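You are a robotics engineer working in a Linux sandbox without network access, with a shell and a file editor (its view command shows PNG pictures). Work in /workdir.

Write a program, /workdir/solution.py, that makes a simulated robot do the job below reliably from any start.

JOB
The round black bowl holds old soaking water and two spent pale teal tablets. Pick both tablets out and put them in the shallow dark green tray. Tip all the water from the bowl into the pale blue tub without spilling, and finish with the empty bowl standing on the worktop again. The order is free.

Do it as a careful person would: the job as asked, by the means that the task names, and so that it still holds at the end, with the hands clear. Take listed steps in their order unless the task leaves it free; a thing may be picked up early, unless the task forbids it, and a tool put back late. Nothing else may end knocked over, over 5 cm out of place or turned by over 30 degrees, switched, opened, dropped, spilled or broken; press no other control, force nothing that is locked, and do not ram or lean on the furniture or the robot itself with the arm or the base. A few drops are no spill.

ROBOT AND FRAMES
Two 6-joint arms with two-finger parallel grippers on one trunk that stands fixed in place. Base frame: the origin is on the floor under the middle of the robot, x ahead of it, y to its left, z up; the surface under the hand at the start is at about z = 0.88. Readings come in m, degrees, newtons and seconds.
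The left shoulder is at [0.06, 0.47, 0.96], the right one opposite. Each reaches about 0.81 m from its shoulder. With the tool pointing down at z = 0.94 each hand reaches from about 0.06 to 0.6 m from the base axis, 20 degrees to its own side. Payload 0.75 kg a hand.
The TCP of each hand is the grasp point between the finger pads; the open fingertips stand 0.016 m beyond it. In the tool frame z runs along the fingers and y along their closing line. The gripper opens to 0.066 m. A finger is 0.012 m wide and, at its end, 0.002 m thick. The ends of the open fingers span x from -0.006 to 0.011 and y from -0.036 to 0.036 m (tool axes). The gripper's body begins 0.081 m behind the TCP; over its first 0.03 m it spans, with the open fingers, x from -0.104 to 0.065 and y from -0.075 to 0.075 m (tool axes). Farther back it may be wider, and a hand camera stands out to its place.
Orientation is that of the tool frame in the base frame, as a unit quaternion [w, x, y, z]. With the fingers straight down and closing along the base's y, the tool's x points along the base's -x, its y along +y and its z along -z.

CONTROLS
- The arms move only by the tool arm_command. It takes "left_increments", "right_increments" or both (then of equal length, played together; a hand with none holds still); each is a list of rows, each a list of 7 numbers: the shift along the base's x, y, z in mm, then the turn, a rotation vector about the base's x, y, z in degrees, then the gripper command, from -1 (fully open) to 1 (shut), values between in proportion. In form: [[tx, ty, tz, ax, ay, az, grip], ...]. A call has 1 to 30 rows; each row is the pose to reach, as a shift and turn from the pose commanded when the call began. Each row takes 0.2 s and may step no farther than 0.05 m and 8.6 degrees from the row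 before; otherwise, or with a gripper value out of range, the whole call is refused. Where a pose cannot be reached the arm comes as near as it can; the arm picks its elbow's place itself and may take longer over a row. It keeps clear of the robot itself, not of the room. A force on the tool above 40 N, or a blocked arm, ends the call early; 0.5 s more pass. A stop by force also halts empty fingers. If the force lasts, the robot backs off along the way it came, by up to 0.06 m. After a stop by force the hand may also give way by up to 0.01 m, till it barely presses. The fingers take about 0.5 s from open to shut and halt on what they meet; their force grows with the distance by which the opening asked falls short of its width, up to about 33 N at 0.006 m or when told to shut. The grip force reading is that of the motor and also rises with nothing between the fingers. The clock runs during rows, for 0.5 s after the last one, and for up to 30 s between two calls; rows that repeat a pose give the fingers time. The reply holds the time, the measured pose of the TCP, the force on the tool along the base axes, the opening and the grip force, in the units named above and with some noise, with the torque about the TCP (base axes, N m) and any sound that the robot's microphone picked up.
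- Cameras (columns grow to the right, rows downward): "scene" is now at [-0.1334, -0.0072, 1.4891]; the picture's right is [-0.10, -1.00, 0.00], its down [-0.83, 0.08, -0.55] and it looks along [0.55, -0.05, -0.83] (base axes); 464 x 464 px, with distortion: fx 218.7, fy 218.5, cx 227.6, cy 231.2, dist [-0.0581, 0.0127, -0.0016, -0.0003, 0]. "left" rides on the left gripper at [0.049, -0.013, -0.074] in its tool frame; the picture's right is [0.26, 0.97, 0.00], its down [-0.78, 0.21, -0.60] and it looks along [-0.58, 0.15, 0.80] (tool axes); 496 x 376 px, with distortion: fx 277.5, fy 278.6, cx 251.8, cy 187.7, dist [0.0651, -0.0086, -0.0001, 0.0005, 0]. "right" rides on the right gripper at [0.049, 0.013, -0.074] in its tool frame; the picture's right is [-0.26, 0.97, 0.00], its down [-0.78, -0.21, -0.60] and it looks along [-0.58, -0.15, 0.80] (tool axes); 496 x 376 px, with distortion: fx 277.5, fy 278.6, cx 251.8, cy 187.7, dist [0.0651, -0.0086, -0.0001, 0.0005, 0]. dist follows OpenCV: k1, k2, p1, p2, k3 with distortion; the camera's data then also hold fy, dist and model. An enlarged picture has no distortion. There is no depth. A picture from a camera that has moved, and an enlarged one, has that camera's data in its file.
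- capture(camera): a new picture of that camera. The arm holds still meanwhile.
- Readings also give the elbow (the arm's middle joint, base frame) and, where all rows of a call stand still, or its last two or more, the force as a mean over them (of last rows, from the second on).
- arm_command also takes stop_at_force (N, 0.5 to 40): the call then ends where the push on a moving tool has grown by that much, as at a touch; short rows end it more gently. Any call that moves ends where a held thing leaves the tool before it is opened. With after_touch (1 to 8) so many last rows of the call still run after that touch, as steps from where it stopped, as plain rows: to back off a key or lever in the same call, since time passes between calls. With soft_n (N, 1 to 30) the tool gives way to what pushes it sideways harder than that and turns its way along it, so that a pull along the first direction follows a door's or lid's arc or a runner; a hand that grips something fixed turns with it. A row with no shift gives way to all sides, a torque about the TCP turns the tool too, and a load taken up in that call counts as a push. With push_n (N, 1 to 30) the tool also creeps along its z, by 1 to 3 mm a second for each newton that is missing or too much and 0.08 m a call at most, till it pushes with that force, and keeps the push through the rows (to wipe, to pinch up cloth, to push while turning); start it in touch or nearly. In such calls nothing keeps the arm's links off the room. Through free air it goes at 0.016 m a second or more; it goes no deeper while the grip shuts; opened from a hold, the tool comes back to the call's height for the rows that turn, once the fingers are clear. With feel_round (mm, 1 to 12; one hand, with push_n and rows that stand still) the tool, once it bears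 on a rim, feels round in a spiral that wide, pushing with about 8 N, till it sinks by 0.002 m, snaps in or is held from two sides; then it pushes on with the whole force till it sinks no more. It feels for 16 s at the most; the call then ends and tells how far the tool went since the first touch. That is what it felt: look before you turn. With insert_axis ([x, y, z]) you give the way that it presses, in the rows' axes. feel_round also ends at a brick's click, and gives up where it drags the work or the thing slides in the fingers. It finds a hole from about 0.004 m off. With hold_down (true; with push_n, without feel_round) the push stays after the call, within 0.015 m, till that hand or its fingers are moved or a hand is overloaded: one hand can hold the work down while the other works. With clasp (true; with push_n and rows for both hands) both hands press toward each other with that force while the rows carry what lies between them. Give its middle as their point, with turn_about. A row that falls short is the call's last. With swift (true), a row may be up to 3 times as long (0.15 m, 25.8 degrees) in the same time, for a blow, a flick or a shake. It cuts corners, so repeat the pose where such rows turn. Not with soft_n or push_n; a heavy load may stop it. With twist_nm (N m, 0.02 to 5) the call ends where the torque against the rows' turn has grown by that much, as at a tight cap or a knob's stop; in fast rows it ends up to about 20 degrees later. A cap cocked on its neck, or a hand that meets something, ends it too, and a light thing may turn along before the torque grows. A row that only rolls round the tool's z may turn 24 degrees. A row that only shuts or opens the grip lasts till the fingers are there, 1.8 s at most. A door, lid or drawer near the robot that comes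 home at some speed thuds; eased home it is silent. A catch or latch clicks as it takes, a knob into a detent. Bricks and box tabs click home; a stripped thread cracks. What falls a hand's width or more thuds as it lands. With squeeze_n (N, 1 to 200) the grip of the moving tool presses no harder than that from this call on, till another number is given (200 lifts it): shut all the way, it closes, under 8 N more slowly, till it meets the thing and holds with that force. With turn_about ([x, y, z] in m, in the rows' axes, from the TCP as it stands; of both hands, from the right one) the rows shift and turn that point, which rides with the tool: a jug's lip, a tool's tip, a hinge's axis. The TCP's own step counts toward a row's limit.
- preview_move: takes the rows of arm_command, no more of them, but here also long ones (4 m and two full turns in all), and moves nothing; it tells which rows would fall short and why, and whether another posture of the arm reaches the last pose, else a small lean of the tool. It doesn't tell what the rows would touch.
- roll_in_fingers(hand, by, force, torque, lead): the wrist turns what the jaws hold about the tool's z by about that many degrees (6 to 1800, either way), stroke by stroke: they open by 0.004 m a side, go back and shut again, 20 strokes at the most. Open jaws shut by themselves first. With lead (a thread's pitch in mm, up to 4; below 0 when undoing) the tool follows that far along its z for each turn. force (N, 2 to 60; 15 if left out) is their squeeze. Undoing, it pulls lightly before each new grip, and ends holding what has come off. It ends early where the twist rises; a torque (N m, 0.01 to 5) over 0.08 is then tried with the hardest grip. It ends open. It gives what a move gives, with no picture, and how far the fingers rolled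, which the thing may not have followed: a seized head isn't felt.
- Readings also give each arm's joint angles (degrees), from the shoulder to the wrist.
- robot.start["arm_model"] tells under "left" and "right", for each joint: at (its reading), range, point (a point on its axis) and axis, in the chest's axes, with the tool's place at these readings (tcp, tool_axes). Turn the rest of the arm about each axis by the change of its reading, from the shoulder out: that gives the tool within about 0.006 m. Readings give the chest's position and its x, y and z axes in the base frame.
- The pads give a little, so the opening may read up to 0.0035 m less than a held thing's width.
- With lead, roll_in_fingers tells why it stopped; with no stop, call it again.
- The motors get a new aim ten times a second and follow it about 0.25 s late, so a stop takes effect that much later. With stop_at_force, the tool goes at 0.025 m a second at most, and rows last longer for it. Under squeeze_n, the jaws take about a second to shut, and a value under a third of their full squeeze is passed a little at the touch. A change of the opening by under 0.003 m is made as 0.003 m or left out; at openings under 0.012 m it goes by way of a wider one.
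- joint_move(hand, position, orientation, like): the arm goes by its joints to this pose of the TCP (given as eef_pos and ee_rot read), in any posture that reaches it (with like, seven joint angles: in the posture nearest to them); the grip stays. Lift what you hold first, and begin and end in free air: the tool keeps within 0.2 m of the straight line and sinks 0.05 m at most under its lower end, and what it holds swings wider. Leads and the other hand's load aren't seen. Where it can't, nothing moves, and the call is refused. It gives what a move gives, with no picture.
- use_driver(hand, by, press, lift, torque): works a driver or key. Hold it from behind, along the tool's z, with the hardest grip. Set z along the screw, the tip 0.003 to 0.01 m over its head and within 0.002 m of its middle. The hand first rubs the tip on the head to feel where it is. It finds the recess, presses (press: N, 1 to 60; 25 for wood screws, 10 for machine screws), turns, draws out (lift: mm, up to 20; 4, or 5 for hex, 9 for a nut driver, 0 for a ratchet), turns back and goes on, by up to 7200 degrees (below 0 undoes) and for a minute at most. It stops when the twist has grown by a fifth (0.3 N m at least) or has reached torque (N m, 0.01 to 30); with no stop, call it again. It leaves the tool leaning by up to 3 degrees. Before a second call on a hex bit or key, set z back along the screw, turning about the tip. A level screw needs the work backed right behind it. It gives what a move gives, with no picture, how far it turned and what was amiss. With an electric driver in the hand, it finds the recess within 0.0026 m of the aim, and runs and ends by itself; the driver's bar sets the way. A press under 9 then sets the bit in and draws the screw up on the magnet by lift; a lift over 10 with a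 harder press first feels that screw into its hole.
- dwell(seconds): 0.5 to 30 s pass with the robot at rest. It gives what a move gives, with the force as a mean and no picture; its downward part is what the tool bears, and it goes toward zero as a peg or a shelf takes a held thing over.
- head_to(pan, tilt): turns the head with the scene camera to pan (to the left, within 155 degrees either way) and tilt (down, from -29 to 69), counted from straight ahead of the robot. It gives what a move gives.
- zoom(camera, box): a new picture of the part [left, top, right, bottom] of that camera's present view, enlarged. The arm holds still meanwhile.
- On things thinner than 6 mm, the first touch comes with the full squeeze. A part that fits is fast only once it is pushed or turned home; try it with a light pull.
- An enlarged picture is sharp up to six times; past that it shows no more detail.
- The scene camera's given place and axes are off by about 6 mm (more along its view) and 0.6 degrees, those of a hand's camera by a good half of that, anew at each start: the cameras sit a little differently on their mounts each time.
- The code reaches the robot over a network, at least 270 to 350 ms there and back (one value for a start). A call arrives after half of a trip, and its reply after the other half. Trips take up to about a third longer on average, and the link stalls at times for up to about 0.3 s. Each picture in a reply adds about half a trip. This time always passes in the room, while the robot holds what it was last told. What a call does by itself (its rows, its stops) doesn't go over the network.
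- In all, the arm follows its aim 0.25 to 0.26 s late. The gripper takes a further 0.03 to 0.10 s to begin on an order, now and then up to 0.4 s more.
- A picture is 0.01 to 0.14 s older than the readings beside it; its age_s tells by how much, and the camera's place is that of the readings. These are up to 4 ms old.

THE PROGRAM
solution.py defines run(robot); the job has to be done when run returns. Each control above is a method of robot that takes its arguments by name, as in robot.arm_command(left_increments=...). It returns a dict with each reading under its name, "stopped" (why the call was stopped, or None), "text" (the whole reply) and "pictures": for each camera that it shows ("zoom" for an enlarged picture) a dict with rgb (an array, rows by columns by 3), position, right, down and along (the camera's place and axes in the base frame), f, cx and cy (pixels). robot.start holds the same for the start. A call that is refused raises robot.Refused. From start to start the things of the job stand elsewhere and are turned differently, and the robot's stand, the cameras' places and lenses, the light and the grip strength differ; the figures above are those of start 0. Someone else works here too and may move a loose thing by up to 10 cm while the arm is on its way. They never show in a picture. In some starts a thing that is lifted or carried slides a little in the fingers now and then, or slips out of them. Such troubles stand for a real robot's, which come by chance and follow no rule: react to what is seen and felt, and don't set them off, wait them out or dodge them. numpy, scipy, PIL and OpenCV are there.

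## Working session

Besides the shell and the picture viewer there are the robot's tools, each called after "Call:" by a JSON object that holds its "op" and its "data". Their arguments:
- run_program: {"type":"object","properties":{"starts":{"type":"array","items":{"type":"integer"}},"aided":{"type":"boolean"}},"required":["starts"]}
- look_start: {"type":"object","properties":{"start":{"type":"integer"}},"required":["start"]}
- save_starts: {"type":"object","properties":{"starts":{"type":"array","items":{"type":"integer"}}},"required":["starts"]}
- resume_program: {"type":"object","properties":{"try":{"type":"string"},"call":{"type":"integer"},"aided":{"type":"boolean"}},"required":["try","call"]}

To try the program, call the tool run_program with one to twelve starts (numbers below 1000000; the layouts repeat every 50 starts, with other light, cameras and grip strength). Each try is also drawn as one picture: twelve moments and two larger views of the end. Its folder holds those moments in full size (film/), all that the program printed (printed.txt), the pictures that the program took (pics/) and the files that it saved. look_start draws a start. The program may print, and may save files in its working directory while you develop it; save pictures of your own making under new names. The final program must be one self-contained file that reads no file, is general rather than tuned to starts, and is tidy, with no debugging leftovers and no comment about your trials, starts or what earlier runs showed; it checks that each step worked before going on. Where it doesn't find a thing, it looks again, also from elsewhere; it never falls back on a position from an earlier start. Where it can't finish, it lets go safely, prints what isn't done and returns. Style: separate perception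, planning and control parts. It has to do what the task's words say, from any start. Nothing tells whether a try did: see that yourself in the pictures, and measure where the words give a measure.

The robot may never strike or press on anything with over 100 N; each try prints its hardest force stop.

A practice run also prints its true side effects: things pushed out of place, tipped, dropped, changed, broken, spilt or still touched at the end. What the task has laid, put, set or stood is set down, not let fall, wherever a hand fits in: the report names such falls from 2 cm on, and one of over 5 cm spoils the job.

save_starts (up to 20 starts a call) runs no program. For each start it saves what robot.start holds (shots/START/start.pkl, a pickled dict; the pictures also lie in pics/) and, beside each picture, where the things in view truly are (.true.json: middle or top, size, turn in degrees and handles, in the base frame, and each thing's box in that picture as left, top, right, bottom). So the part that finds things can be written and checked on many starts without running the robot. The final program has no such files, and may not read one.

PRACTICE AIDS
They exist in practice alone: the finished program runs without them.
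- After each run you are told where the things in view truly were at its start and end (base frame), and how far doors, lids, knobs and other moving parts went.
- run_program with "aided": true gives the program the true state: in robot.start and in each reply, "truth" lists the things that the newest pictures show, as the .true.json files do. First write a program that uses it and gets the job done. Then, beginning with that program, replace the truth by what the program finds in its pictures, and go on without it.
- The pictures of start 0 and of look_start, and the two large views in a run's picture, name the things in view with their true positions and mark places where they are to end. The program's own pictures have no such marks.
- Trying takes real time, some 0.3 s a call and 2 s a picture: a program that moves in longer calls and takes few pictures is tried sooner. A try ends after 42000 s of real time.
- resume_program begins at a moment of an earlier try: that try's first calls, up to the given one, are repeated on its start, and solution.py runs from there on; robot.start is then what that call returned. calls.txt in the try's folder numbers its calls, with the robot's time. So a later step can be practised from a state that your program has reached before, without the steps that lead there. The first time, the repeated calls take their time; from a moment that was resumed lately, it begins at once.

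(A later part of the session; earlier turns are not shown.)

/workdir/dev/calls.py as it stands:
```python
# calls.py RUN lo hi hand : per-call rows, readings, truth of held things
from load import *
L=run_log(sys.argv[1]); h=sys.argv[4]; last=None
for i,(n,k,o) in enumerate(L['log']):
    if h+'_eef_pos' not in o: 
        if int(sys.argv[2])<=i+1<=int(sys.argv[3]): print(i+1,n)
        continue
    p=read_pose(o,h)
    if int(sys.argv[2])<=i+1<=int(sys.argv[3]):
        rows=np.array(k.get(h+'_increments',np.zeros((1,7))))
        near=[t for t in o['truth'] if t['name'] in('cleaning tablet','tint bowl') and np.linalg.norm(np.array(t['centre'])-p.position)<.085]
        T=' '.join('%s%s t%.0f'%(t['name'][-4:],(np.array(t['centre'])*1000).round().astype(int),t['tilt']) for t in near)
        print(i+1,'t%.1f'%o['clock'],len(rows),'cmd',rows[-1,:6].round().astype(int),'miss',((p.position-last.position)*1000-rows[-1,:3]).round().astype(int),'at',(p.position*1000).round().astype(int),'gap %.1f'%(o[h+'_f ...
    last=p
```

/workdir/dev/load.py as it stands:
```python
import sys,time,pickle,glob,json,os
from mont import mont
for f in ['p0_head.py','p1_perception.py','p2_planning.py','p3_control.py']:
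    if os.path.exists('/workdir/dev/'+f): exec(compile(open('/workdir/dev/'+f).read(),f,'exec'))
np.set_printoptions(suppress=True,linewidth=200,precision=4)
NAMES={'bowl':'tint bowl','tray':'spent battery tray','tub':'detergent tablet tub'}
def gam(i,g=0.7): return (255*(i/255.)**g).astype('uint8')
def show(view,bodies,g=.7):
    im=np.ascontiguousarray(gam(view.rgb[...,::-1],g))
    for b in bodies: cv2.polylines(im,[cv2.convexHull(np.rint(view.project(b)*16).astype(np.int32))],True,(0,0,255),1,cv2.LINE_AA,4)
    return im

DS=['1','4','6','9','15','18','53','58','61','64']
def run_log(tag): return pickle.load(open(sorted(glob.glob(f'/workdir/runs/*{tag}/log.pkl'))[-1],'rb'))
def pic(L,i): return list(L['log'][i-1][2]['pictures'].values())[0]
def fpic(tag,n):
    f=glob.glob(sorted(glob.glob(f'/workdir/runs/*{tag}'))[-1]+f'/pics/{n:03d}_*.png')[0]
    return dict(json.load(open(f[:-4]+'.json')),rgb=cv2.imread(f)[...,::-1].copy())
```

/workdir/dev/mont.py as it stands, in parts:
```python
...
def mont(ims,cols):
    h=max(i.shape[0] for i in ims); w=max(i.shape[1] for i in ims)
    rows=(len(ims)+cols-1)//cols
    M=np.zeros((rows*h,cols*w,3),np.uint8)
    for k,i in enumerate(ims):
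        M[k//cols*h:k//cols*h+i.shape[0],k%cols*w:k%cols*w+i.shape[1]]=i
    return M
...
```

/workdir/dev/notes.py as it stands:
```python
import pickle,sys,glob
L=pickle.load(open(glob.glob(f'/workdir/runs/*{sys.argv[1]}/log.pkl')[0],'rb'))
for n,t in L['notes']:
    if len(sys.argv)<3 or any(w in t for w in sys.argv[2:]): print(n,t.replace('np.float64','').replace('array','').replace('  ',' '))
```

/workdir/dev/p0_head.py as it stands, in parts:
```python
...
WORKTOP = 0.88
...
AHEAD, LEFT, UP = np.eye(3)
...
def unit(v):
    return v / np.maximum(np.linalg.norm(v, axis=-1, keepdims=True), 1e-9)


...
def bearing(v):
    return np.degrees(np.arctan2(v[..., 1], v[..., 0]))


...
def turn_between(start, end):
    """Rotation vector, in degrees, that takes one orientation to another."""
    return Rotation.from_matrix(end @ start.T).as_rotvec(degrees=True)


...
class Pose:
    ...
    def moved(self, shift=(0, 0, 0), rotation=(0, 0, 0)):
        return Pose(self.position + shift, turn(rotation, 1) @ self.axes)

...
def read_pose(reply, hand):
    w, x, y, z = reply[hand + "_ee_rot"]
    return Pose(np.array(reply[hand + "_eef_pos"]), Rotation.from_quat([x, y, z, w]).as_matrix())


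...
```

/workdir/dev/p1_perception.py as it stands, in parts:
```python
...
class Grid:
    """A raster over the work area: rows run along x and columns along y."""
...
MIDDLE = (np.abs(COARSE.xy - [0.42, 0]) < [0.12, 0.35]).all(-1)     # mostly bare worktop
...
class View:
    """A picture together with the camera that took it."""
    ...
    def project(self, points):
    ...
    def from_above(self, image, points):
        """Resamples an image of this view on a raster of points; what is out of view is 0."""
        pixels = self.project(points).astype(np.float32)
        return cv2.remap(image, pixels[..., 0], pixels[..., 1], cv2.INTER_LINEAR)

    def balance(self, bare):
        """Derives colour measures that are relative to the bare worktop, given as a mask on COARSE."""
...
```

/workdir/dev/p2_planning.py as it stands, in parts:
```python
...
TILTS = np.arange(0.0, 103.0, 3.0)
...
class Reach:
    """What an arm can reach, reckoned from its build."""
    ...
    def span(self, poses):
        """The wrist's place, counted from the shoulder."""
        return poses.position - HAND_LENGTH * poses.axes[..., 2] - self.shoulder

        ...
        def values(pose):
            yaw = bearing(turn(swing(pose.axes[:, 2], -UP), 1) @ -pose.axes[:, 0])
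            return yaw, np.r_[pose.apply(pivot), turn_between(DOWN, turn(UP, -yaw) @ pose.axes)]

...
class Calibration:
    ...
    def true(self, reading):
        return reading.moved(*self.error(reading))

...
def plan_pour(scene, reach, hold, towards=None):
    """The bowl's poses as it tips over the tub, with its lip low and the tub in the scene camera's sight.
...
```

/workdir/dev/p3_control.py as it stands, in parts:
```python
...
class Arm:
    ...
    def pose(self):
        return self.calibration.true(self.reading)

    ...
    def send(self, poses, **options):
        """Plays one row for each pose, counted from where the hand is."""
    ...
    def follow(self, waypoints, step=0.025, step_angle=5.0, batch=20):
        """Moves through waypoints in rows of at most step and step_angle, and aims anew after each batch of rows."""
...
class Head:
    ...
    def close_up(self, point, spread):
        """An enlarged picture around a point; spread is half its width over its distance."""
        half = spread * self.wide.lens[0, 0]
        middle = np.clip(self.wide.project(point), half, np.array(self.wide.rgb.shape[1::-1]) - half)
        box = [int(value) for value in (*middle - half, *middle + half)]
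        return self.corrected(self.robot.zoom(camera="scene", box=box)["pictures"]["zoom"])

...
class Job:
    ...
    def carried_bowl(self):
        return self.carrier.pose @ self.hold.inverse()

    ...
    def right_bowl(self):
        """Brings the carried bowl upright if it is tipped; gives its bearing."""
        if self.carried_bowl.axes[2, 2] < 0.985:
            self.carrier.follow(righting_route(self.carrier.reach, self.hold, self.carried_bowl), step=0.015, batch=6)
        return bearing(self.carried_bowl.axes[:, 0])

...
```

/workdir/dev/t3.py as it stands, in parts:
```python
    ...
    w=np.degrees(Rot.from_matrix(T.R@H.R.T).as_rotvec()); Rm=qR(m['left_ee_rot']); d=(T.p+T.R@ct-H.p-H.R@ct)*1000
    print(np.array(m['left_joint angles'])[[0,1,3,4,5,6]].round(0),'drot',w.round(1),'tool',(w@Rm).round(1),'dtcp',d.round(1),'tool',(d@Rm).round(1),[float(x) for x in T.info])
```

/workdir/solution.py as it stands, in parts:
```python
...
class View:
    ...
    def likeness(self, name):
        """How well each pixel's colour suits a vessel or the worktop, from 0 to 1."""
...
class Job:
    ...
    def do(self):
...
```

View /workdir/dev/v.png

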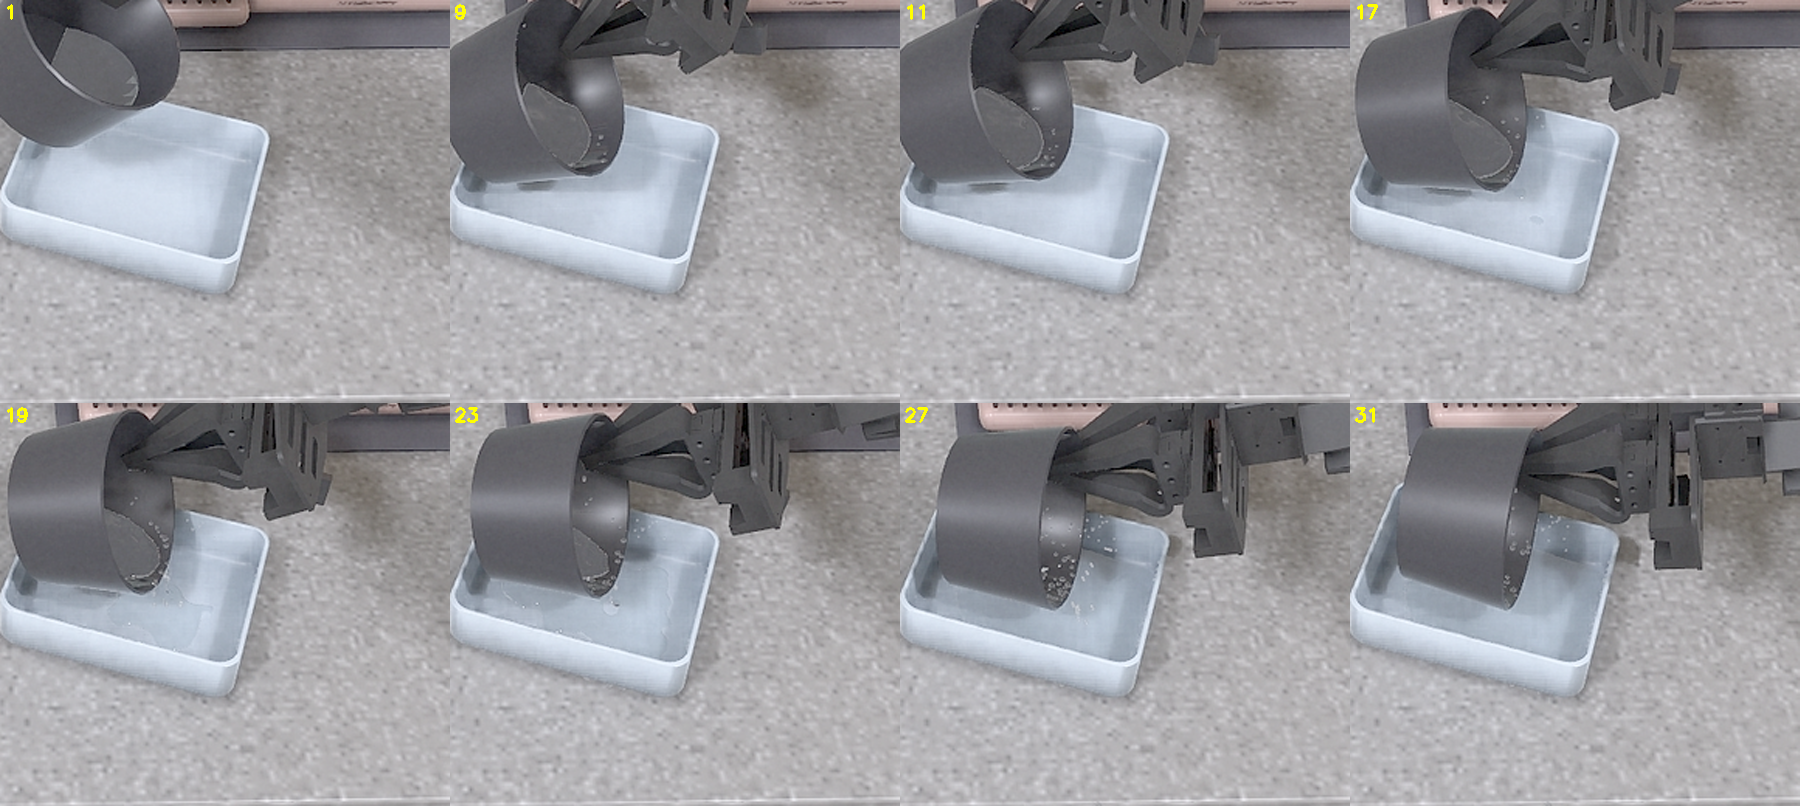

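```bash
cd /workdir/dev; cat > s_var.py <<'E'
def go(J):
    import os
    q='/workdir/dev/queue.txt'; lines=open(q).read().split('\n'); open(q,'w').write('\n'.join(lines[1:])); print(lines[0])
    V=eval('dict(%s)'%lines[0]); arm=J.carrier
    def N(): J.head.close_up(J.scene.vessels['tub'].foot+[-.02,-.03,0],.27)
    bowls=plan_pour(J.scene,arm.reach,J.hold,bearing(J.carried_bowl.axes[:,0])).pose; tools=bowls@J.hold
    def at(t):
        i=min(int(t//3),len(TILTS)-2); s=(t-TILTS[i])/3; a,b=tools[i],tools[i+1]
        return a.moved(s*(b.position-a.position)+V.get('up',0)*UP,s*turn_between(a.axes,b.axes))
    arm.go(at(33),tolerance=.004,step=.005)
    t0=33
    for t1,rows in V['legs']:
        arm.send([at(t) for t in np.linspace(t0,t1,rows+1)[1:]]+[at(t1)]*(rows<30)); t0=t1
    J.robot.dwell(seconds=V.get('wait',2))
    J.right_bowl(); arm.follow([arm.pose.moved(unit((arm.reach.shoulder+[.3,0,0]-arm.pose.position)*[1,1,0])*.24+[0,0,.04])]); N()
E
cat > t50.py <<'E'
# t50.py BASE RUN... : wet area outside the tub in the last zoom of each run
from load import *
B=run_log(sys.argv[1]); z=[i+1 for i,(n,k,o) in enumerate(B['log']) if n=='zoom']
T={t['name']:t for t in B['start']['truth']}; c=np.array(T[NAMES['tub']]['centre'])
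G=Grid(.0008,c[:2]-.18,c[:2]+.18).at(WORKTOP)
top=lambda p:(lambda v:v.from_above(v.brightness,G)[::-1,::-1])(View(p).balance(MIDDLE))
A=top(pic(B,z[2])); A2=top(pic(B,z[4])); A=np.where(cv2.erode(A,np.ones((5,5)))>0,A,A2*np.median((A/(A2+1e-6))[(A>0)&(A2>0)]))
ims=[]
for tag in sys.argv[2:]:
    L=run_log(tag); i=[i+1 for i,(n,k,o) in enumerate(L['log']) if n=='zoom' and 100<k['box'][2]-k['box'][0]<140][-1]
    d=(top(pic(L,i))+.02)/(A+.02); d=np.clip(d,.7,1.3); d=d-cv2.medianBlur((d*190).astype('uint8'),41)/190
    lab=open(sorted(glob.glob(f'/workdir/runs/*{tag}'))[-1]+'/printed.txt').read().split('\n')[0]
    im=np.dstack([np.clip(128+cv2.GaussianBlur(d,(0,0),.8)*1000,0,255)]*3).astype('uint8'); cv2.putText(im,'%s %s'%(tag[:3],lab),(4,440),0,.5,(0,255,255),1); ims.append(im)
cv2.imwrite('v.png',mont(ims,min(4,len(ims))))
E
printf 'legs=[(102,30)]\nlegs=[(102,14)]\nlegs=[(54,5),(102,30)]\nlegs=[(102,9)]\n' > queue.txt; python mkres.py 017_start3 161 s_var.py | cut -c1-50
```

```text
3152750 right {'bowl': (array([0.30059608, 0.08873
```

Call:
{"op": "resume_program", "data": {"try": "017_start3", "call": 161, "aided": true}}

```text
start 3: the program ran to its end; ended at 286 s after 11 calls; force stops 0; side effects: tint bowl is still touched; picture: runs/020_start3/film.png
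truly, at the start (base frame, m): cleaning tablet middle [0.303, 0.084, 0.888], turned 86.0 degrees; spent battery tray middle [0.472, 0.053, 0.895], turned -86.0 degrees; cleaning tablet middle [0.301, 0.052, 0.888], turned 86.0 degrees; tint bowl middle [0.302, 0.068, 0.91], turned 86.0 degrees; detergent tablet tub middle [0.375, -0.116, 0.897], turned -110.0 degrees; nail lamp start button middle [0.543, 0.365, 0.968], slid to -0.0 (shut 0.0, open 0.003); press-on nail holder middle [0.528, 0.23, 0.894], turned -90.0 degrees; press-on nail holder middle [0.583, 0.23, 0.894], turned -90.0 degrees; heated hair brush middle [0.548, -0.23, 0.901], turned -90.0 degrees; heat mat middle [0.548, -0.23, 0.881], turned -90.0 degrees; nail lamp middle [0.573, 0.41, 0.922], turned -90.0 degrees; heated hair brush switch middle [0.548, -0.321, 0.916], slid to -0.0 (shut 0.0, open 0.013)
truly, at the end (base frame, m): cleaning tablet middle [0.502, 0.034, 0.887], turned -33.0 degrees; spent battery tray middle [0.472, 0.053, 0.895], turned -86.0 degrees; cleaning tablet middle [0.471, 0.052, 0.887], turned 91.0 degrees; tint bowl middle [0.308, -0.399, 1.036], turned 177.0 degrees; detergent tablet tub middle [0.375, -0.116, 0.897], turned -110.0 degrees; brush cup middle [0.398, -0.58, 0.928], turned 0.0 degrees; heated hair brush switch middle [0.548, -0.321, 0.916], slid to -0.0 (shut 0.0, open 0.013); comb middle [0.533, -0.5, 0.883], turned -90.0 degrees; nail lamp start button middle [0.543, 0.365, 0.968], slid to -0.0 (shut 0.0, open 0.003); heat mat middle [0.548, -0.23, 0.881], turned -90.0 degrees; heated hair brush middle [0.548, -0.23, 0.901], turned -90.0 degrees; powder brush middle [0.37, -0.7, 0.888], turned 0.0 degrees; nail polish cap middle [0.546, 0.565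, 0.936], turned -63.0 degrees; powder brush middle [0.37, -0.735, 0.888], turned 0.0 degrees; nail lamp middle [0.573, 0.41, 0.922], turned -90.0 degrees; nail polish cap middle [0.558, 0.61, 0.936], turned -72.0 degrees
truly, parts that move: nail lamp start button slides from 0 (shut) to 3 (open) mm: -0 at the start, -0 to -0 on the way, -0 at the end; heated hair brush switch slides from 0 (shut) to 13 (open) mm: -0 at the start, -0 to -0 on the way, -0 at the end; powder compact lid turns from 0 (shut) to 125 (open) degrees: -0 at the start, -0 to -0 on the way, -0 at the end; felt bit turns from 0 (shut) to 360 (open) degrees: -0 at the start, -0 to -0 on the way, -0 at the end; brush washer start button slides from 0 (shut) to 3 (open) mm: -0 at the start, -0 to -0 on the way, -0 at the end; scrub disc turns from 0 (shut) to 360 (open) degrees: -0 at the start, -0 to -0 on the way, -0 at the end
legs=[(102,30)]
```

Call:
{"op": "resume_program", "data": {"try": "017_start3", "call": 161, "aided": true}}

```text
start 3: the program ran to its end; ended at 283 s after 11 calls; force stops 0; side effects: tint bowl is still touched; picture: runs/021_start3/film.png
truly, at the start (base frame, m): cleaning tablet middle [0.303, 0.084, 0.888], turned 86.0 degrees; spent battery tray middle [0.472, 0.053, 0.895], turned -86.0 degrees; cleaning tablet middle [0.301, 0.052, 0.888], turned 86.0 degrees; tint bowl middle [0.302, 0.068, 0.91], turned 86.0 degrees; detergent tablet tub middle [0.375, -0.116, 0.897], turned -110.0 degrees; nail lamp start button middle [0.543, 0.365, 0.968], slid to -0.0 (shut 0.0, open 0.003); press-on nail holder middle [0.528, 0.23, 0.894], turned -90.0 degrees; press-on nail holder middle [0.583, 0.23, 0.894], turned -90.0 degrees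; heated hair brush middle [0.548, -0.23, 0.901], turned -90.0 degrees; heat mat middle [0.548, -0.23, 0.881], turned -90.0 degrees; nail lamp middle [0.573, 0.41, 0.922], turned -90.0 degrees; heated hair brush switch middle [0.548, -0.321, 0.916], slid to -0.0 (shut 0.0, open 0.013)
truly, at the end (base frame, m): cleaning tablet middle [0.502, 0.034, 0.887], turned -33.0 degrees; spent battery tray middle [0.472, 0.053, 0.895], turned -86.0 degrees; cleaning tablet middle [0.471, 0.052, 0.887], turned 91.0 degrees; tint bowl middle [0.308, -0.399, 1.036], turned 176.0 degrees; detergent tablet tub middle [0.375, -0.116, 0.897], turned -110.0 degrees; brush cup middle [0.398, -0.58, 0.928], turned 0.0 degrees; heated hair brush switch middle [0.548, -0.321, 0.916], slid to -0.0 (shut 0.0, open 0.013); comb middle [0.533, -0.5, 0.883], turned -90.0 degrees; nail lamp start button middle [0.543, 0.365, 0.968], slid to -0.0 (shut 0.0, open 0.003); heat mat middle [0.548, -0.23, 0.881], turned -90.0 degrees; heated hair brush middle [0.548, -0.23, 0.901], turned -90.0 degrees; powder brush middle [0.37, -0.7, 0.888], turned 0.0 degrees; nail polish cap middle [0.546, 0.565, 0.936], turned -63.0 degrees; powder brush middle [0.37, -0.735, 0.888], turned 0.0 degrees; nail lamp middle [0.573, 0.41, 0.922], turned -90.0 degrees; nail polish cap middle [0.558, 0.61, 0.936], turned -72.0 degrees
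truly, parts that move: nail lamp start button slides from 0 (shut) to 3 (open) mm: -0 at the start, -0 to -0 on the way, -0 at the end; heated hair brush switch slides from 0 (shut) to 13 (open) mm: -0 at the start, -0 to -0 on the way, -0 at the end; powder compact lid turns from 0 (shut) to 125 (open) degrees: -0 at the start, -0 to -0 on the way, -0 at the end; felt bit turns from 0 (shut) to 360 (open) degrees: -0 at the start, -0 to -0 on the way, -0 at the end; brush washer start button slides from 0 (shut) to 3 (open) mm: -0 at the start, -0 to -0 on the way, -0 at the end; scrub disc turns from 0 (shut) to 360 (open) degrees: -0 at the start, -0 to -0 on the way, -0 at the end
legs=[(102,14)]
```

Call:
{"op": "resume_program", "data": {"try": "017_start3", "call": 161, "aided": true}}

```text
start 3: the program ran to its end; ended at 288 s after 12 calls; force stops 0; side effects: tint bowl is still touched; picture: runs/022_start3/film.png
truly, at the start (base frame, m): cleaning tablet middle [0.303, 0.084, 0.888], turned 86.0 degrees; spent battery tray middle [0.472, 0.053, 0.895], turned -86.0 degrees; cleaning tablet middle [0.301, 0.052, 0.888], turned 86.0 degrees; tint bowl middle [0.302, 0.068, 0.91], turned 86.0 degrees; detergent tablet tub middle [0.375, -0.116, 0.897], turned -110.0 degrees; nail lamp start button middle [0.543, 0.365, 0.968], slid to -0.0 (shut 0.0, open 0.003); press-on nail holder middle [0.528, 0.23, 0.894], turned -90.0 degrees; press-on nail holder middle [0.583, 0.23, 0.894], turned -90.0 degrees; heated hair brush middle [0.548, -0.23, 0.901], turned -90.0 degrees; heat mat middle [0.548, -0.23, 0.881], turned -90.0 degrees; nail lamp middle [0.573, 0.41, 0.922], turned -90.0 degrees; heated hair brush switch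 middle [0.548, -0.321, 0.916], slid to -0.0 (shut 0.0, open 0.013)
truly, at the end (base frame, m): cleaning tablet middle [0.502, 0.034, 0.887], turned -33.0 degrees; spent battery tray middle [0.472, 0.053, 0.895], turned -86.0 degrees; cleaning tablet middle [0.471, 0.052, 0.887], turned 91.0 degrees; tint bowl middle [0.31, -0.399, 1.036], turned 177.0 degrees; detergent tablet tub middle [0.375, -0.116, 0.897], turned -110.0 degrees; brush cup middle [0.398, -0.58, 0.928], turned 0.0 degrees; heated hair brush switch middle [0.548, -0.321, 0.916], slid to -0.0 (shut 0.0, open 0.013); comb middle [0.533, -0.5, 0.883], turned -90.0 degrees; nail lamp start button middle [0.543, 0.365, 0.968], slid to -0.0 (shut 0.0, open 0.003); heat mat middle [0.548, -0.23, 0.881], turned -90.0 degrees; heated hair brush middle [0.548, -0.23, 0.901], turned -90.0 degrees; powder brush middle [0.37, -0.7, 0.888], turned 0.0 degrees; nail polish cap middle [0.546, 0.565, 0.936], turned -63.0 degrees; powder brush middle [0.37, -0.735, 0.888], turned 0.0 degrees; nail lamp middle [0.573, 0.41, 0.922], turned -90.0 degrees; nail polish cap middle [0.558, 0.61, 0.936], turned -72.0 degrees
truly, parts that move: nail lamp start button slides from 0 (shut) to 3 (open) mm: -0 at the start, -0 to -0 on the way, -0 at the end; heated hair brush switch slides from 0 (shut) to 13 (open) mm: -0 at the start, -0 to -0 on the way, -0 at the end; powder compact lid turns from 0 (shut) to 125 (open) degrees: -0 at the start, -0 to -0 on the way, -0 at the end; felt bit turns from 0 (shut) to 360 (open) degrees: -0 at the start, -0 to -0 on the way, -0 at the end; brush washer start button slides from 0 (shut) to 3 (open) mm: -0 at the start, -0 to -0 on the way, -0 at the end; scrub disc turns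 from 0 (shut) to 360 (open) degrees: -0 at the start, -0 to -0 on the way, -0 at the end
legs=[(54,5),(102,30)]
```

Call:
{"op": "resume_program", "data": {"try": "017_start3", "call": 161, "aided": true}}

```text
start 3: the program ran to its end; ended at 282 s after 11 calls; force stops 0; side effects: tint bowl is still touched; picture: runs/023_start3/film.png
truly, at the start (base frame, m): cleaning tablet middle [0.303, 0.084, 0.888], turned 86.0 degrees; spent battery tray middle [0.472, 0.053, 0.895], turned -86.0 degrees; cleaning tablet middle [0.301, 0.052, 0.888], turned 86.0 degrees; tint bowl middle [0.302, 0.068, 0.91], turned 86.0 degrees; detergent tablet tub middle [0.375, -0.116, 0.897], turned -110.0 degrees; nail lamp start button middle [0.543, 0.365, 0.968], slid to -0.0 (shut 0.0, open 0.003); press-on nail holder middle [0.528, 0.23, 0.894], turned -90.0 degrees; press-on nail holder middle [0.583, 0.23, 0.894], turned -90.0 degrees; heated hair brush middle [0.548, -0.23, 0.901], turned -90.0 degrees; heat mat middle [0.548, -0.23, 0.881], turned -90.0 degrees; nail lamp middle [0.573, 0.41, 0.922], turned -90.0 degrees; heated hair brush switch middle [0.548, -0.321, 0.916], slid to -0.0 (shut 0.0, open 0.013)
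truly, at the end (base frame, m): cleaning tablet middle [0.502, 0.034, 0.887], turned -33.0 degrees; spent battery tray middle [0.472, 0.053, 0.895], turned -86.0 degrees; cleaning tablet middle [0.471, 0.052, 0.887], turned 91.0 degrees; tint bowl middle [0.308, -0.399, 1.036], turned 177.0 degrees; detergent tablet tub middle [0.375, -0.116, 0.897], turned -110.0 degrees; brush cup middle [0.398, -0.58, 0.928], turned 0.0 degrees; heated hair brush switch middle [0.548, -0.321, 0.916], slid to -0.0 (shut 0.0, open 0.013); comb middle [0.533, -0.5, 0.883], turned -90.0 degrees; nail lamp start button middle [0.543, 0.365, 0.968], slid to -0.0 (shut 0.0, open 0.003); heat mat middle [0.548, -0.23, 0.881], turned -90.0 degrees; heated hair brush middle [0.548, -0.23, 0.901], turned -90.0 degrees; powder brush middle [0.37, -0.7, 0.888], turned 0.0 degrees; nail polish cap middle [0.546, 0.565, 0.936], turned -63.0 degrees; powder brush middle [0.37, -0.735, 0.888], turned 0.0 degrees; nail lamp middle [0.573, 0.41, 0.922], turned -90.0 degrees; nail polish cap middle [0.558, 0.61, 0.936], turned -72.0 degrees
truly, parts that move: nail lamp start button slides from 0 (shut) to 3 (open) mm: -0 at the start, -0 to -0 on the way, -0 at the end; heated hair brush switch slides from 0 (shut) to 13 (open) mm: -0 at the start, -0 to -0 on the way, -0 at the end; powder compact lid turns from 0 (shut) to 125 (open) degrees: -0 at the start, -0 to -0 on the way, -0 at the end; felt bit turns from 0 (shut) to 360 (open) degrees: -0 at the start, -0 to -0 on the way, -0 at the end; brush washer start button slides from 0 (shut) to 3 (open) mm: -0 at the start, -0 to -0 on the way, -0 at the end; scrub disc turns from 0 (shut) to 360 (open) degrees: -0 at the start, -0 to -0 on the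 way, -0 at the end
legs=[(102,9)]
```

```bash
cd /workdir/dev; python t50.py 017_start3 020_start3 021_start3 022_start3 023_start3
```

```text
(no output)
```

View /workdir/dev/v.png

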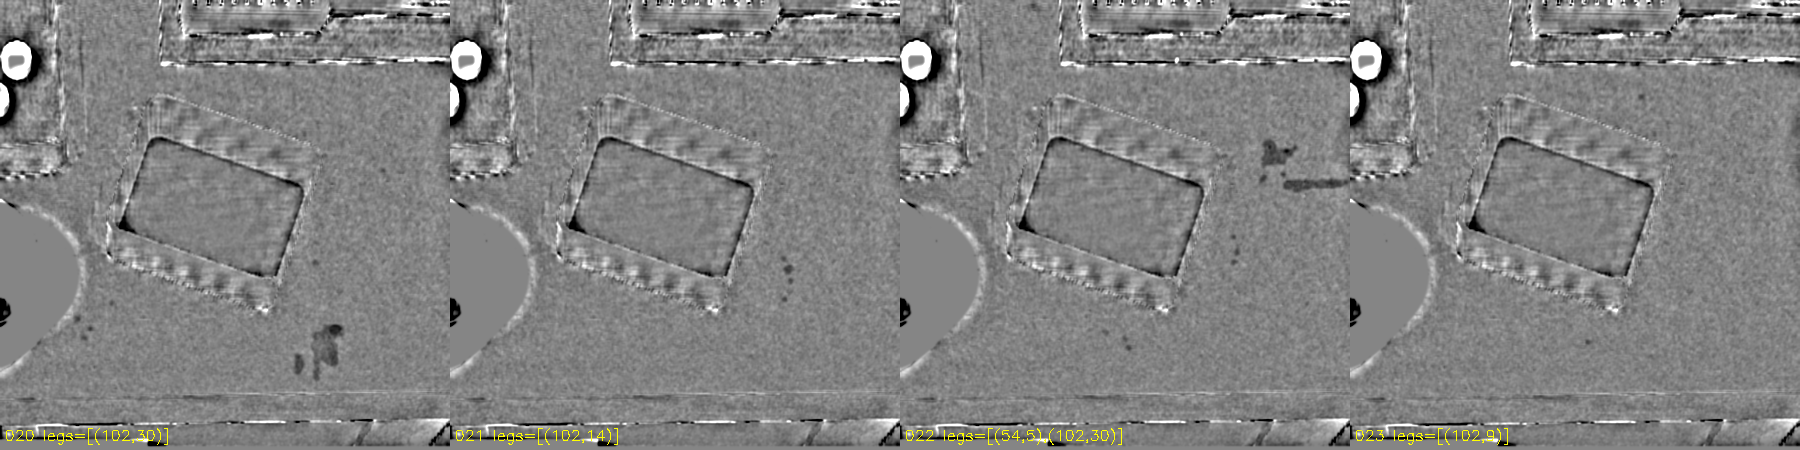

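```bash
cd /workdir/dev
for r in 020 021 023; do python calls.py ${r}_start3 1 3 right | cut -c1-170; done; python - <<'E'
from load import *
ims=[]
for tag in ['017_start3','017_start1','017_start2','017_start7']:
    L=run_log(tag); z=[i+1 for i,(n,k,o) in enumerate(L['log']) if n=='zoom']
    im=gam(pic(L,z[-2])['rgb'][...,::-1],.5)[90:370,90:370]; ims.append(cv2.resize(im,None,fx=1.5,fy=1.5,interpolation=cv2.INTER_CUBIC))
cv2.imwrite('v.png',mont(ims,4))
E
```

```text
Traceback (most recent call last):
  File "/workdir/dev/calls.py", line 13, in <module>
    print(i+1,'t%.1f'%o['clock'],len(rows),'cmd',rows[-1,:6].round().astype(int),'miss',((p.position-last.position)*1000-rows[-1,:3]).round().astype(int),'at',(p.position*1000).round().astype(int),'gap %.1f'%(o[h+'_finger_gap']*1000),'F',np.round(o[h+'_force']).astype(int),T,(o['stopped'] or '')[:50],o.get('sound',''))
                                                                                                     ^^^^^^^^^^^^^
AttributeError: 'NoneType' object has no attribute 'position'
Traceback (most recent call last):
  File "/workdir/dev/calls.py", line 13, in <module>
    print(i+1,'t%.1f'%o['clock'],len(rows),'cmd',rows[-1,:6].round().astype(int),'miss',((p.position-last.position)*1000-rows[-1,:3]).round().astype(int),'at',(p.position*1000).round().astype(int),'gap %.1f'%(o[h+'_finger_gap']*1000),'F',np.round(o[h+'_force']).astype(int),T,(o['stopped'] or '')[:50],o.get('sound',''))
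                                                                                                     ^^^^^^^^^^^^^
AttributeError: 'NoneType' object has no attribute 'position'
Traceback (most recent call last):
  File "/workdir/dev/calls.py", line 13, in <module>
    print(i+1,'t%.1f'%o['clock'],len(rows),'cmd',rows[-1,:6].round().astype(int),'miss',((p.position-last.position)*1000-rows[-1,:3]).round().astype(int),'at',(p.position*1000).round().astype(int),'gap %.1f'%(o[h+'_finger_gap']*1000),'F',np.round(o[h+'_force']).astype(int),T,(o['stopped'] or '')[:50],o.get('sound',''))
                                                                                                     ^^^^^^^^^^^^^
AttributeError: 'NoneType' object has no attribute 'position'
```

View /workdir/dev/v.png

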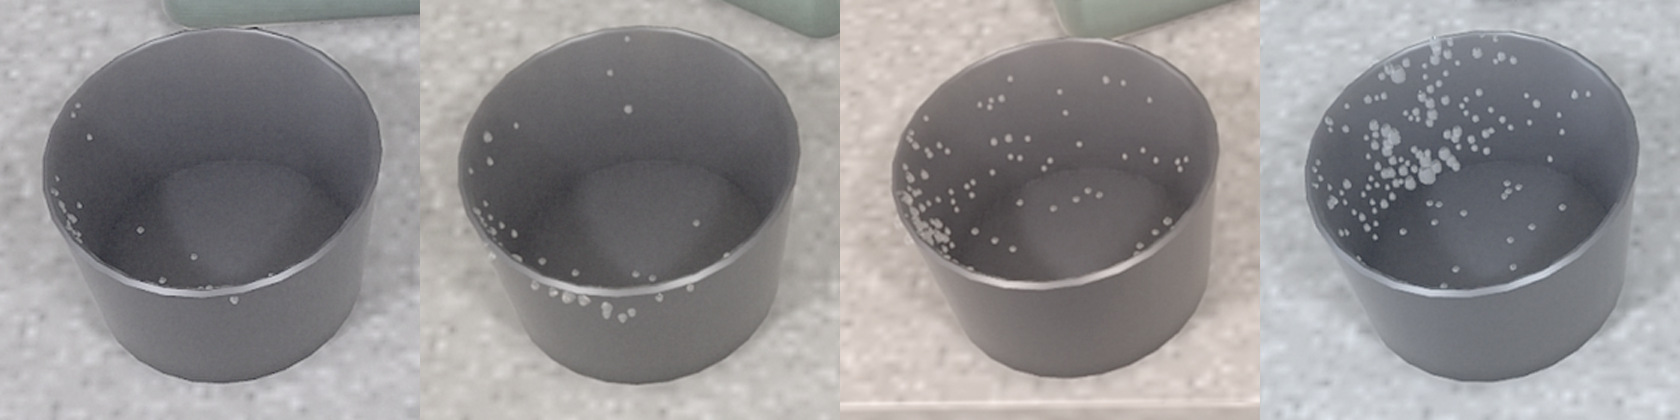

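```bash
cd /workdir/dev; sed -i 's/last=None$/last=read_pose(L["start"],h)/' calls.py; for r in 020 021 023; do python calls.py ${r}_start3 2 2 right | cut -c1-170; done; echo; python notes.py 017_start16 | cut -c1-170 | grep -v "^[0-9]* locate True" | sed -n 14,60p
```

```text
2 t266.6 30 cmd [-35 -33   8  70 -19   5] miss [ 0  1 21] at [ 392 -137  998] gap 2.1 F [2 2 7] bowl[ 374 -118 1007] t104  
2 t263.6 15 cmd [-35 -34   7  70 -19   6] miss [ 1  2 23] at [ 393 -137 1000] gap 2.1 F [2 2 7] bowl[ 375 -117 1010] t104  
2 t262.6 10 cmd [-35 -34   7  70 -19   6] miss [ 3  2 22] at [ 395 -136  999] gap 2.1 F [2 2 7] bowl[ 377 -117 1009] t104  

16 find_tablets [tablet(0.3399 0.1226 y-0 s1.00) tablet(0.3198 0.1458 y0 s1.00)]
17 set_gap left 0.032 -> 0.032
19 look left [ 7.5 3.1 -1.6 0.2 -1.2 2.2] off [ 0.2 0.1 0.2 1.7 -0.9 -2.4 0.5 0.4 -0.5] rest [ 0.3 0.1 -0.2 0.1 -0.  0.1] mount [-2.8 3.5 6. ] 0.6667
19 find_vessel bowl bowl(0.3295 0.1343 y0 s0.78)
19 find_tablets [tablet(0.3393 0.1229 y0 s1.00) tablet(0.3193 0.1458 y0 s0.98)]
33 lower left miss [-0.1 -0.7 2.5] F 12.4 P[0.3391 0.1232 0.9014] yaw-50 lean16 margin 0.0506
34 set_gap left 0.0 -> 0.0225
36 pick_tablet True
50 look left [ 7.3 4.4 -2.1 0.8 -0.7 2.7] off [ 0.1 -0.1 0.4 1.7 -1. -2.6 1.7 0.3 -0.6] rest [-0.1 -0.3 0.4 -0.  0.  0. ] mount [-2.8 3.5 6. ] 0.6667
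50 find_vessel tray None
51 has_left bowl True
51 find_vessel bowl bowl(0.3226 0.1397 y0 s0.98)
51 has_left tray False
51 has_left tub False
51 anything_moved True
51 find_tablets []
58 lower left miss [ 0.4 -0.3 0.5] F 5.9 P[0.5002 0.073 0.9048] yaw-75 lean20 margin 0.0421
59 set_gap left 0.035 -> 0.0355
63 look left [ 7.2 5.1 -1.2 0.8 -1.1 3. ] off [ 0.1 -0.1 0.4 1.7 -0.9 -2.6 1.5 0.2 -0.8] rest [-0.6 0.4 0.7 -0.  0. -0. ] mount [-2.8 3.5 6. ] 0.6667
63 find_vessel tray tray(0.5013 0.0717 y104 s0.98)
63 find_tablets [tablet(0.4999 0.0722 y0 s1.00)]
63 place_tablet None
65 look left [ 8.  3.2 -2.6 0.8 -2.2 2.7] off [ 0.1 -0.1 0.4 1.7 -0.9 -2.6 1.7 0.4 -0.9] rest [-0.  0.2 -0.4 0. -0.1 -0.1] mount [-2.8 3.5 6. ] 0.6667
65 find_vessel bowl bowl(0.3236 0.1400 y0 s0.88)
65 find_tablets [tablet(0.3137 0.1519 y-0 s1.00)]
66 set_gap left 0.032 -> 0.031
68 look left [ 8.5 3.6 -2.4 0.8 -2.  2.4] off [ 0.1 -0.1 0.4 1.7 -0.9 -2.6 1.8 0.4 -0.9] rest [ 0.5 0.1 -0.2 0. -0. -0. ] mount [-2.8 3.5 6. ] 0.6667
68 find_vessel bowl bowl(0.3237 0.1400 y0 s0.90)
68 find_tablets [tablet(0.3137 0.1518 y0 s1.00)]
82 lower left miss [ 0.4 -0.4 -0.7] F 16.3 P[0.317 0.1473 0.9004] yaw-54 lean-8 margin 0.0907
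83 set_gap left 0.0 -> 0.0227
85 pick_tablet True
100 look left [ 6.5 5.7 -2.5 1. -0.1 2.6] off [ 0.1 -0.2 0.4 1.7 -0.9 -2.6 1.8 0.5 -0.8] rest [-0.5 0.9 0.9 -0.1 0.1 0. ] mount [-2.8 3.5 6. ] 0.6667
100 find_vessel tray None
101 has_left bowl True
101 find_vessel bowl bowl(0.3196 0.1397 y0 s0.97)
101 has_left tray False
101 has_left tub False
101 anything_moved False
101 has_left tray True
101 place_tablet TROUBLE the tray is not where it was
101 move_tablets TROUBLE the tray is not where it was
127 lower left miss [ 0.8 -0.6 -0.7] F 12.3 P[0.368 0.2809 0.8987] yaw-90 lean30 margin 0.0607
128 set_gap left 0.035 -> 0.0345
134 find_vessel bowl bowl(0.3207 0.1409 y0 s1.00)
135 range_error [-0.   0.   0.0001]
136 find_vessel bowl bowl(0.3197 0.1398 y0 s0.98)
```

```bash
cd /workdir/dev; cat > rp.py <<'E'
# rp.py: replay a run with the CURRENT perception on hooks; own(tag,n) replays with the run's own code
import sys,pickle,glob,numpy as np,io,contextlib,types
def own(tag,N,hook=None):
    d=sorted(glob.glob(f'/workdir/runs/*{tag}'))[-1]; L=pickle.load(open(d+'/log.pkl','rb'))
    m=types.ModuleType('old'); sys.modules['old']=m; G=m.__dict__
    exec(compile(open(d+'/solution.py').read(),'old','exec'),G)
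    class End(BaseException): pass
    class R:
        class Refused(Exception): pass
        start=L['start']; i=0
        def __getattr__(s,n):
            def f(**k):
                if s.i>=min(N,len(L['log'])) or L['log'][s.i][0]!=n: raise End
                s.i+=1; return L['log'][s.i-1][2]
            return f
    G['LOG']=G['Logged'](R()); J=G['Job'](G['LOG']); G['J']=J
    if hook: hook(G)
    try:
        with contextlib.redirect_stdout(io.StringIO()): J.do()
    except End: pass
    return J,G,L
E
python - <<'E'
from load import *
from rp import own
V=[]
def hook(G):
    f=G['Job'].look_for_tablets; h=G['has_left']
    def w(v,t):
        r=h(v,t); V.append((len(G['LOG'].log),v,t,r)); return r
    G['has_left']=w
J,G,L=own('017_start16',101,hook)
n,v,t,r=V[-1]
im=show(v,[t.points]); im2=im.copy(); im2[~v.open]//=3
lk=np.dstack([v.likeness('worktop')*255,v.likeness('tray')*255,0*v.light]).astype('uint8')
cv2.imwrite('v.png',mont([im2,lk],2)); print(n,r)
E
python notes.py 017_start16 find_tablets TROUBLE | tail -14 | cut -c1-200
```

```text
101 True
101 move_tablets TROUBLE the tray is not where it was
140 find_tablets [tablet(0.4990 0.0715 y-0 s1.00)]
142 find_tablets []
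142 find_tablets [tablet(0.5611 0.1286 y-0 s0.45)]
142 move_tablets TROUBLE a tablet lies out of reach
151 find_tablets [tablet(0.4990 0.0715 y-0 s1.00)]
153 find_tablets []
153 find_tablets []
153 find_tablets [tablet(0.3649 0.2713 y0 s0.68)]
153 move_tablets TROUBLE a tablet lies out of reach
162 find_tablets [tablet(0.4998 0.0727 y-0 s1.00)]
164 find_tablets []
164 find_tablets [tablet(0.5840 0.0438 y0 s0.47)]
164 move_tablets TROUBLE a tablet lies out of reach
```

View /workdir/dev/v.png

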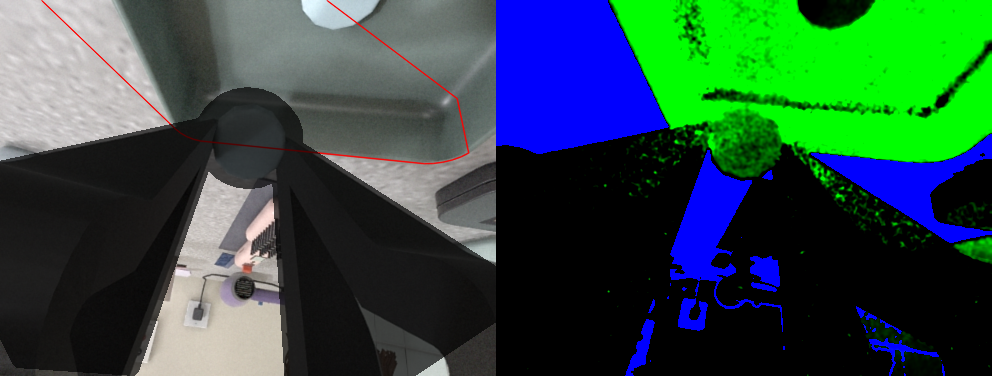

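```bash
cd /workdir/dev; python tr.py 017_start4 100 140 | cut -c1-900; python calls.py 017_start4 106 114 left | cut -c1-190; python notes.py 017_start4 find_tablets TROUBLE "find_vessel tray" | sed -n '12,34p' | cut -c1-160; python - <<'E'
from load import *
L=run_log('017_start4')
print([(t['name'],t['centre'],t['yaw']) for t in L['start']['truth'] if t['name'] in NAMES.values()])
z=[i+1 for i,(n,k,o) in enumerate(L['log']) if n=='zoom' and i>112]
ims=[gam(pic(L,i)['rgb'][...,::-1],.7) for i in (z[-4],z[-3])]
cv2.imwrite('v.png',mont(ims,2))
E
```

```text
104 arm_ bowl(396 171 910) | 105 arm_ tab(392 172 923 t4) bowl(392 173 910) | 106 arm_ tab(398 165 952 t1) | 107 arm_ tab(404 162 962 t2) | 108 arm_ tab(420 156 967 t4) | 109 arm_ tab(434 151 957 t5) | 110 arm_ tab(450 146 957 t7) | 111 arm_ tab(454 159 884 t180) | 
106 t161.2 4 cmd [ 5 -4 30 -3 -3  0] miss [ 0 -2 -1] at [393 168 966] gap 22.1 F [-2  2 -9] blet[398 165 952] t1 bowl[392 173 910] t0  
107 t162.7 3 cmd [ 7 -3  5  0 -1 -1] miss [-1 -1  6] at [399 164 976] gap 22.1 F [-6  6 -6] blet[404 162 962] t2 bowl[392 173 910] t0  
108 t164.3 3 cmd [16 -5 -6  1 -1  0] miss [ 0 -1 10] at [415 158 981] gap 22.1 F [-14  14  -7] blet[420 156 967] t4 bowl[392 173 910] t0  
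109 t165.7 3 cmd [ 15  -5 -10   2  -1   0] miss [ 0  0 -1] at [430 154 970] gap 22.1 F [-14  14  -6] blet[434 151 957] t5 bowl[392 173 910] t0  
110 t167.1 3 cmd [15 -5  1  1 -2  0] miss [0 0 1] at [444 149 971] gap 21.8 F [-15  16  -6] blet[450 146 957] t7 bowl[392 173 910] t0  
111 t169.1 3 cmd [14 -6 -2  1 -1  0] miss [ 0  0 -1] at [459 143 969] gap 0.0 F [ 0  0 -1]  stopped in row 3 (left hand): the held thing left  
112 t171.0 4 cmd [0 0 0 0 0 0] miss [0 0 0] at [459 142 969] gap 26.0 F [-1  2 -2]   
113 t172.4 3 cmd [ 0  0 22  0  0  0] miss [-1  0 -7] at [458 142 983] gap 26.0 F [-6  6 -7]   
114 t173.7 2 cmd [1 0 7 0 0 0] miss [ 1  0 -3] at [459 142 988] gap 26.0 F [-6  8 -9]   
82 find_tablets [tablet(0.4117 0.1824 y-0 s1.00)]
84 find_tablets [tablet(0.4118 0.1822 y-0 s1.00)]
87 find_tablets [tablet(0.4116 0.1819 y0 s1.00)]
111 place_tablet TROUBLE the left arm was stopped: stopped in row 3 (left hand): the held thing left the tool; the commanded pose is now the measured one
111 move_tablets TROUBLE the left arm was stopped: stopped in row 3 (left hand): the held thing left the tool; the commanded pose is now the measured one
119 find_vessel tray tray(0.6400 0.0723 y-5 s1.00)
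123 find_tablets [tablet(0.6557 0.0625 y-0 s0.86)]
125 find_tablets []
125 find_tablets [tablet(0.7110 0.0208 y-0 s0.52) tablet(0.5930 0.0296 y0 s0.47)]
125 move_tablets TROUBLE a tablet lies out of reach
130 find_vessel tray tray(0.6386 0.0730 y175 s1.00)
134 find_tablets [tablet(0.6542 0.0633 y0 s0.84)]
136 find_tablets []
136 find_tablets [tablet(0.6550 -0.2281 y0 s0.57) tablet(0.7087 0.0211 y0 s0.52)]
136 move_tablets TROUBLE a tablet lies out of reach
[('spent battery tray', [0.639, 0.063, 0.895], 175.0), ('tint bowl', [0.396, 0.17, 0.91], -155.0), ('detergent tablet tub', [0.489, -0.125, 0.897], -136.0)]
```

View /workdir/dev/v.png

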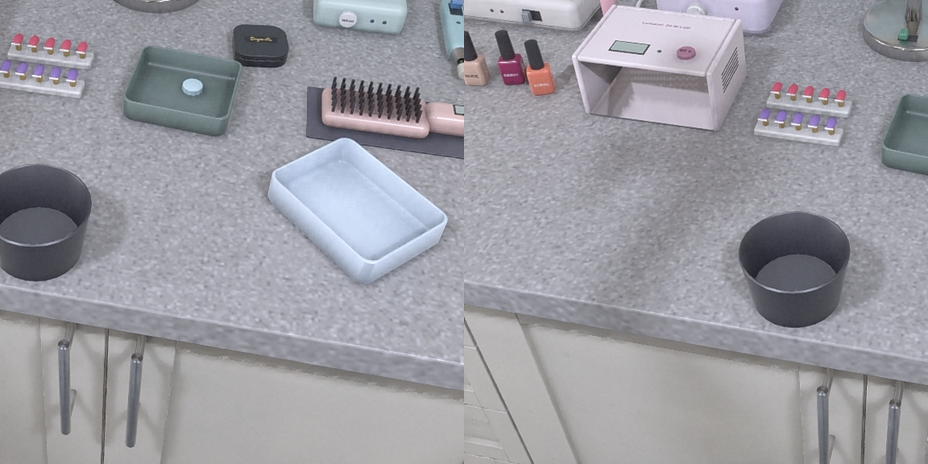

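```bash
cd /workdir/dev
python calls.py 017_start4 58 71 left | cut -c1-150; python - <<'E'
from rp import *
from load import *
J,G,L=own('017_start4',69)
a=J.arms[0]
for i in (62,64,66,67,68,69,70):
    o=L['log'][i-1][2]
    if 'left_joint angles' in o: p=read_pose(o,'left'); print(i,o['left_joint angles'],'span %.4f'%np.linalg.norm(Reach('left').span(p)),'true %.4f'%np.linalg.norm(a.reach.span(a.calibration.true(p))))
print(a.calibration.offsets)
L=run_log('017_start7'); n=[i+1 for i,(c,k,o) in enumerate(L['log']) if o.get('stopped')]; print(n)
E
```

```text
58 capture
59 zoom
60 t87.4 2 cmd [ 1  0 -8  0  0  0] miss [ 1 -2  1] at [646  65 933] gap 22.6 F [-23  19  -1] blet[649  54 923] t58  
61 t88.6 2 cmd [ 0  2 -8  0  0  0] miss [1 0 4] at [647  67 929] gap 22.6 F [ 8 -8  6] blet[650  56 919] t59  
62 t89.8 2 cmd [-1  0 -8  0  0  0] miss [1 0 3] at [646  67 924] gap 22.6 F [ 6 -5  6] blet[649  56 914] t58  
63 t91.1 2 cmd [-1  0 -8  0  0  0] miss [ 0  1 -1] at [646  68 915] gap 22.6 F [-3  4  4] blet[649  57 905] t58  
64 t92.3 2 cmd [ 0 -1 -4  0  0  0] miss [ 0  1 -2] at [646  69 909] gap 22.6 F [-2  1  4] blet[648  57 900] t58  
65 t93.6 2 cmd [ 0 -1 -3  0  0  0] miss [0 0 1] at [646  68 907] gap 22.6 F [ 7 -6  5] blet[649  56 897] t58  
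66 t94.8 2 cmd [ 0  0 -3  0  0  0] miss [0 0 1] at [646  67 906] gap 22.6 F [-9  6  4] blet[649  55 896] t58  
67 t96.6 4 cmd [0 0 0 0 0 0] miss [-1 -1 -2] at [645  67 904] gap 34.6 F [-6  5  4] blet[657  53 887] t0  
68 t99.1 8 cmd [-1 -3 83  0  0 -1] miss [  1   1 -21] at [645  65 965] gap 34.6 F [-14  14  -8] blet[657  53 887] t0  
69 t100.6 3 cmd [-1 -1 21 -1 -1  0] miss [ 1 -1 -7] at [646  63 979] gap 34.6 F [ 2 -2 -4]   
70 t102.0 2 cmd [-1  1  7 -1 -1  0] miss [ 2 -1  0] at [646  63 986] gap 34.6 F [-26  21  -7]  stopped in row 2 (left hand): the force on the too 
71 t107.1 21 cmd [-288  325  145    5   40   12] miss [ 5 -4  9] at [ 362  384 1140] gap 65.6 F [13 -5  9]   
62 [39.1, 52.4, 0.0, 45.3, -27.2, 39.5, 42.0] span 0.5790 true 0.5788
64 [39.2, 53.2, 0.0, 46.1, -28.0, 38.8, 43.1] span 0.5777 true 0.5775
66 [39.2, 53.3, 0.0, 47.1, -29.0, 37.2, 44.3] span 0.5760 true 0.5759
67 [39.2, 53.4, 0.0, 47.0, -28.4, 37.2, 43.7] span 0.5763 true 0.5761
68 [39.2, 53.3, 0.0, 34.7, -21.5, 49.9, 34.0] span 0.5928 true 0.5924
69 [39.2, 53.2, 0.0, 32.5, -20.5, 51.0, 32.8] span 0.5951 true 0.5946
70 [39.2, 52.6, 0.0, 32.7, -20.8, 50.6, 33.2] span 0.5951 true 0.5946
[-0.676   0.4149 -0.4599  3.7269 -0.3513  0.6925 -0.0035  0.002  -0.0002]
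[106]
```

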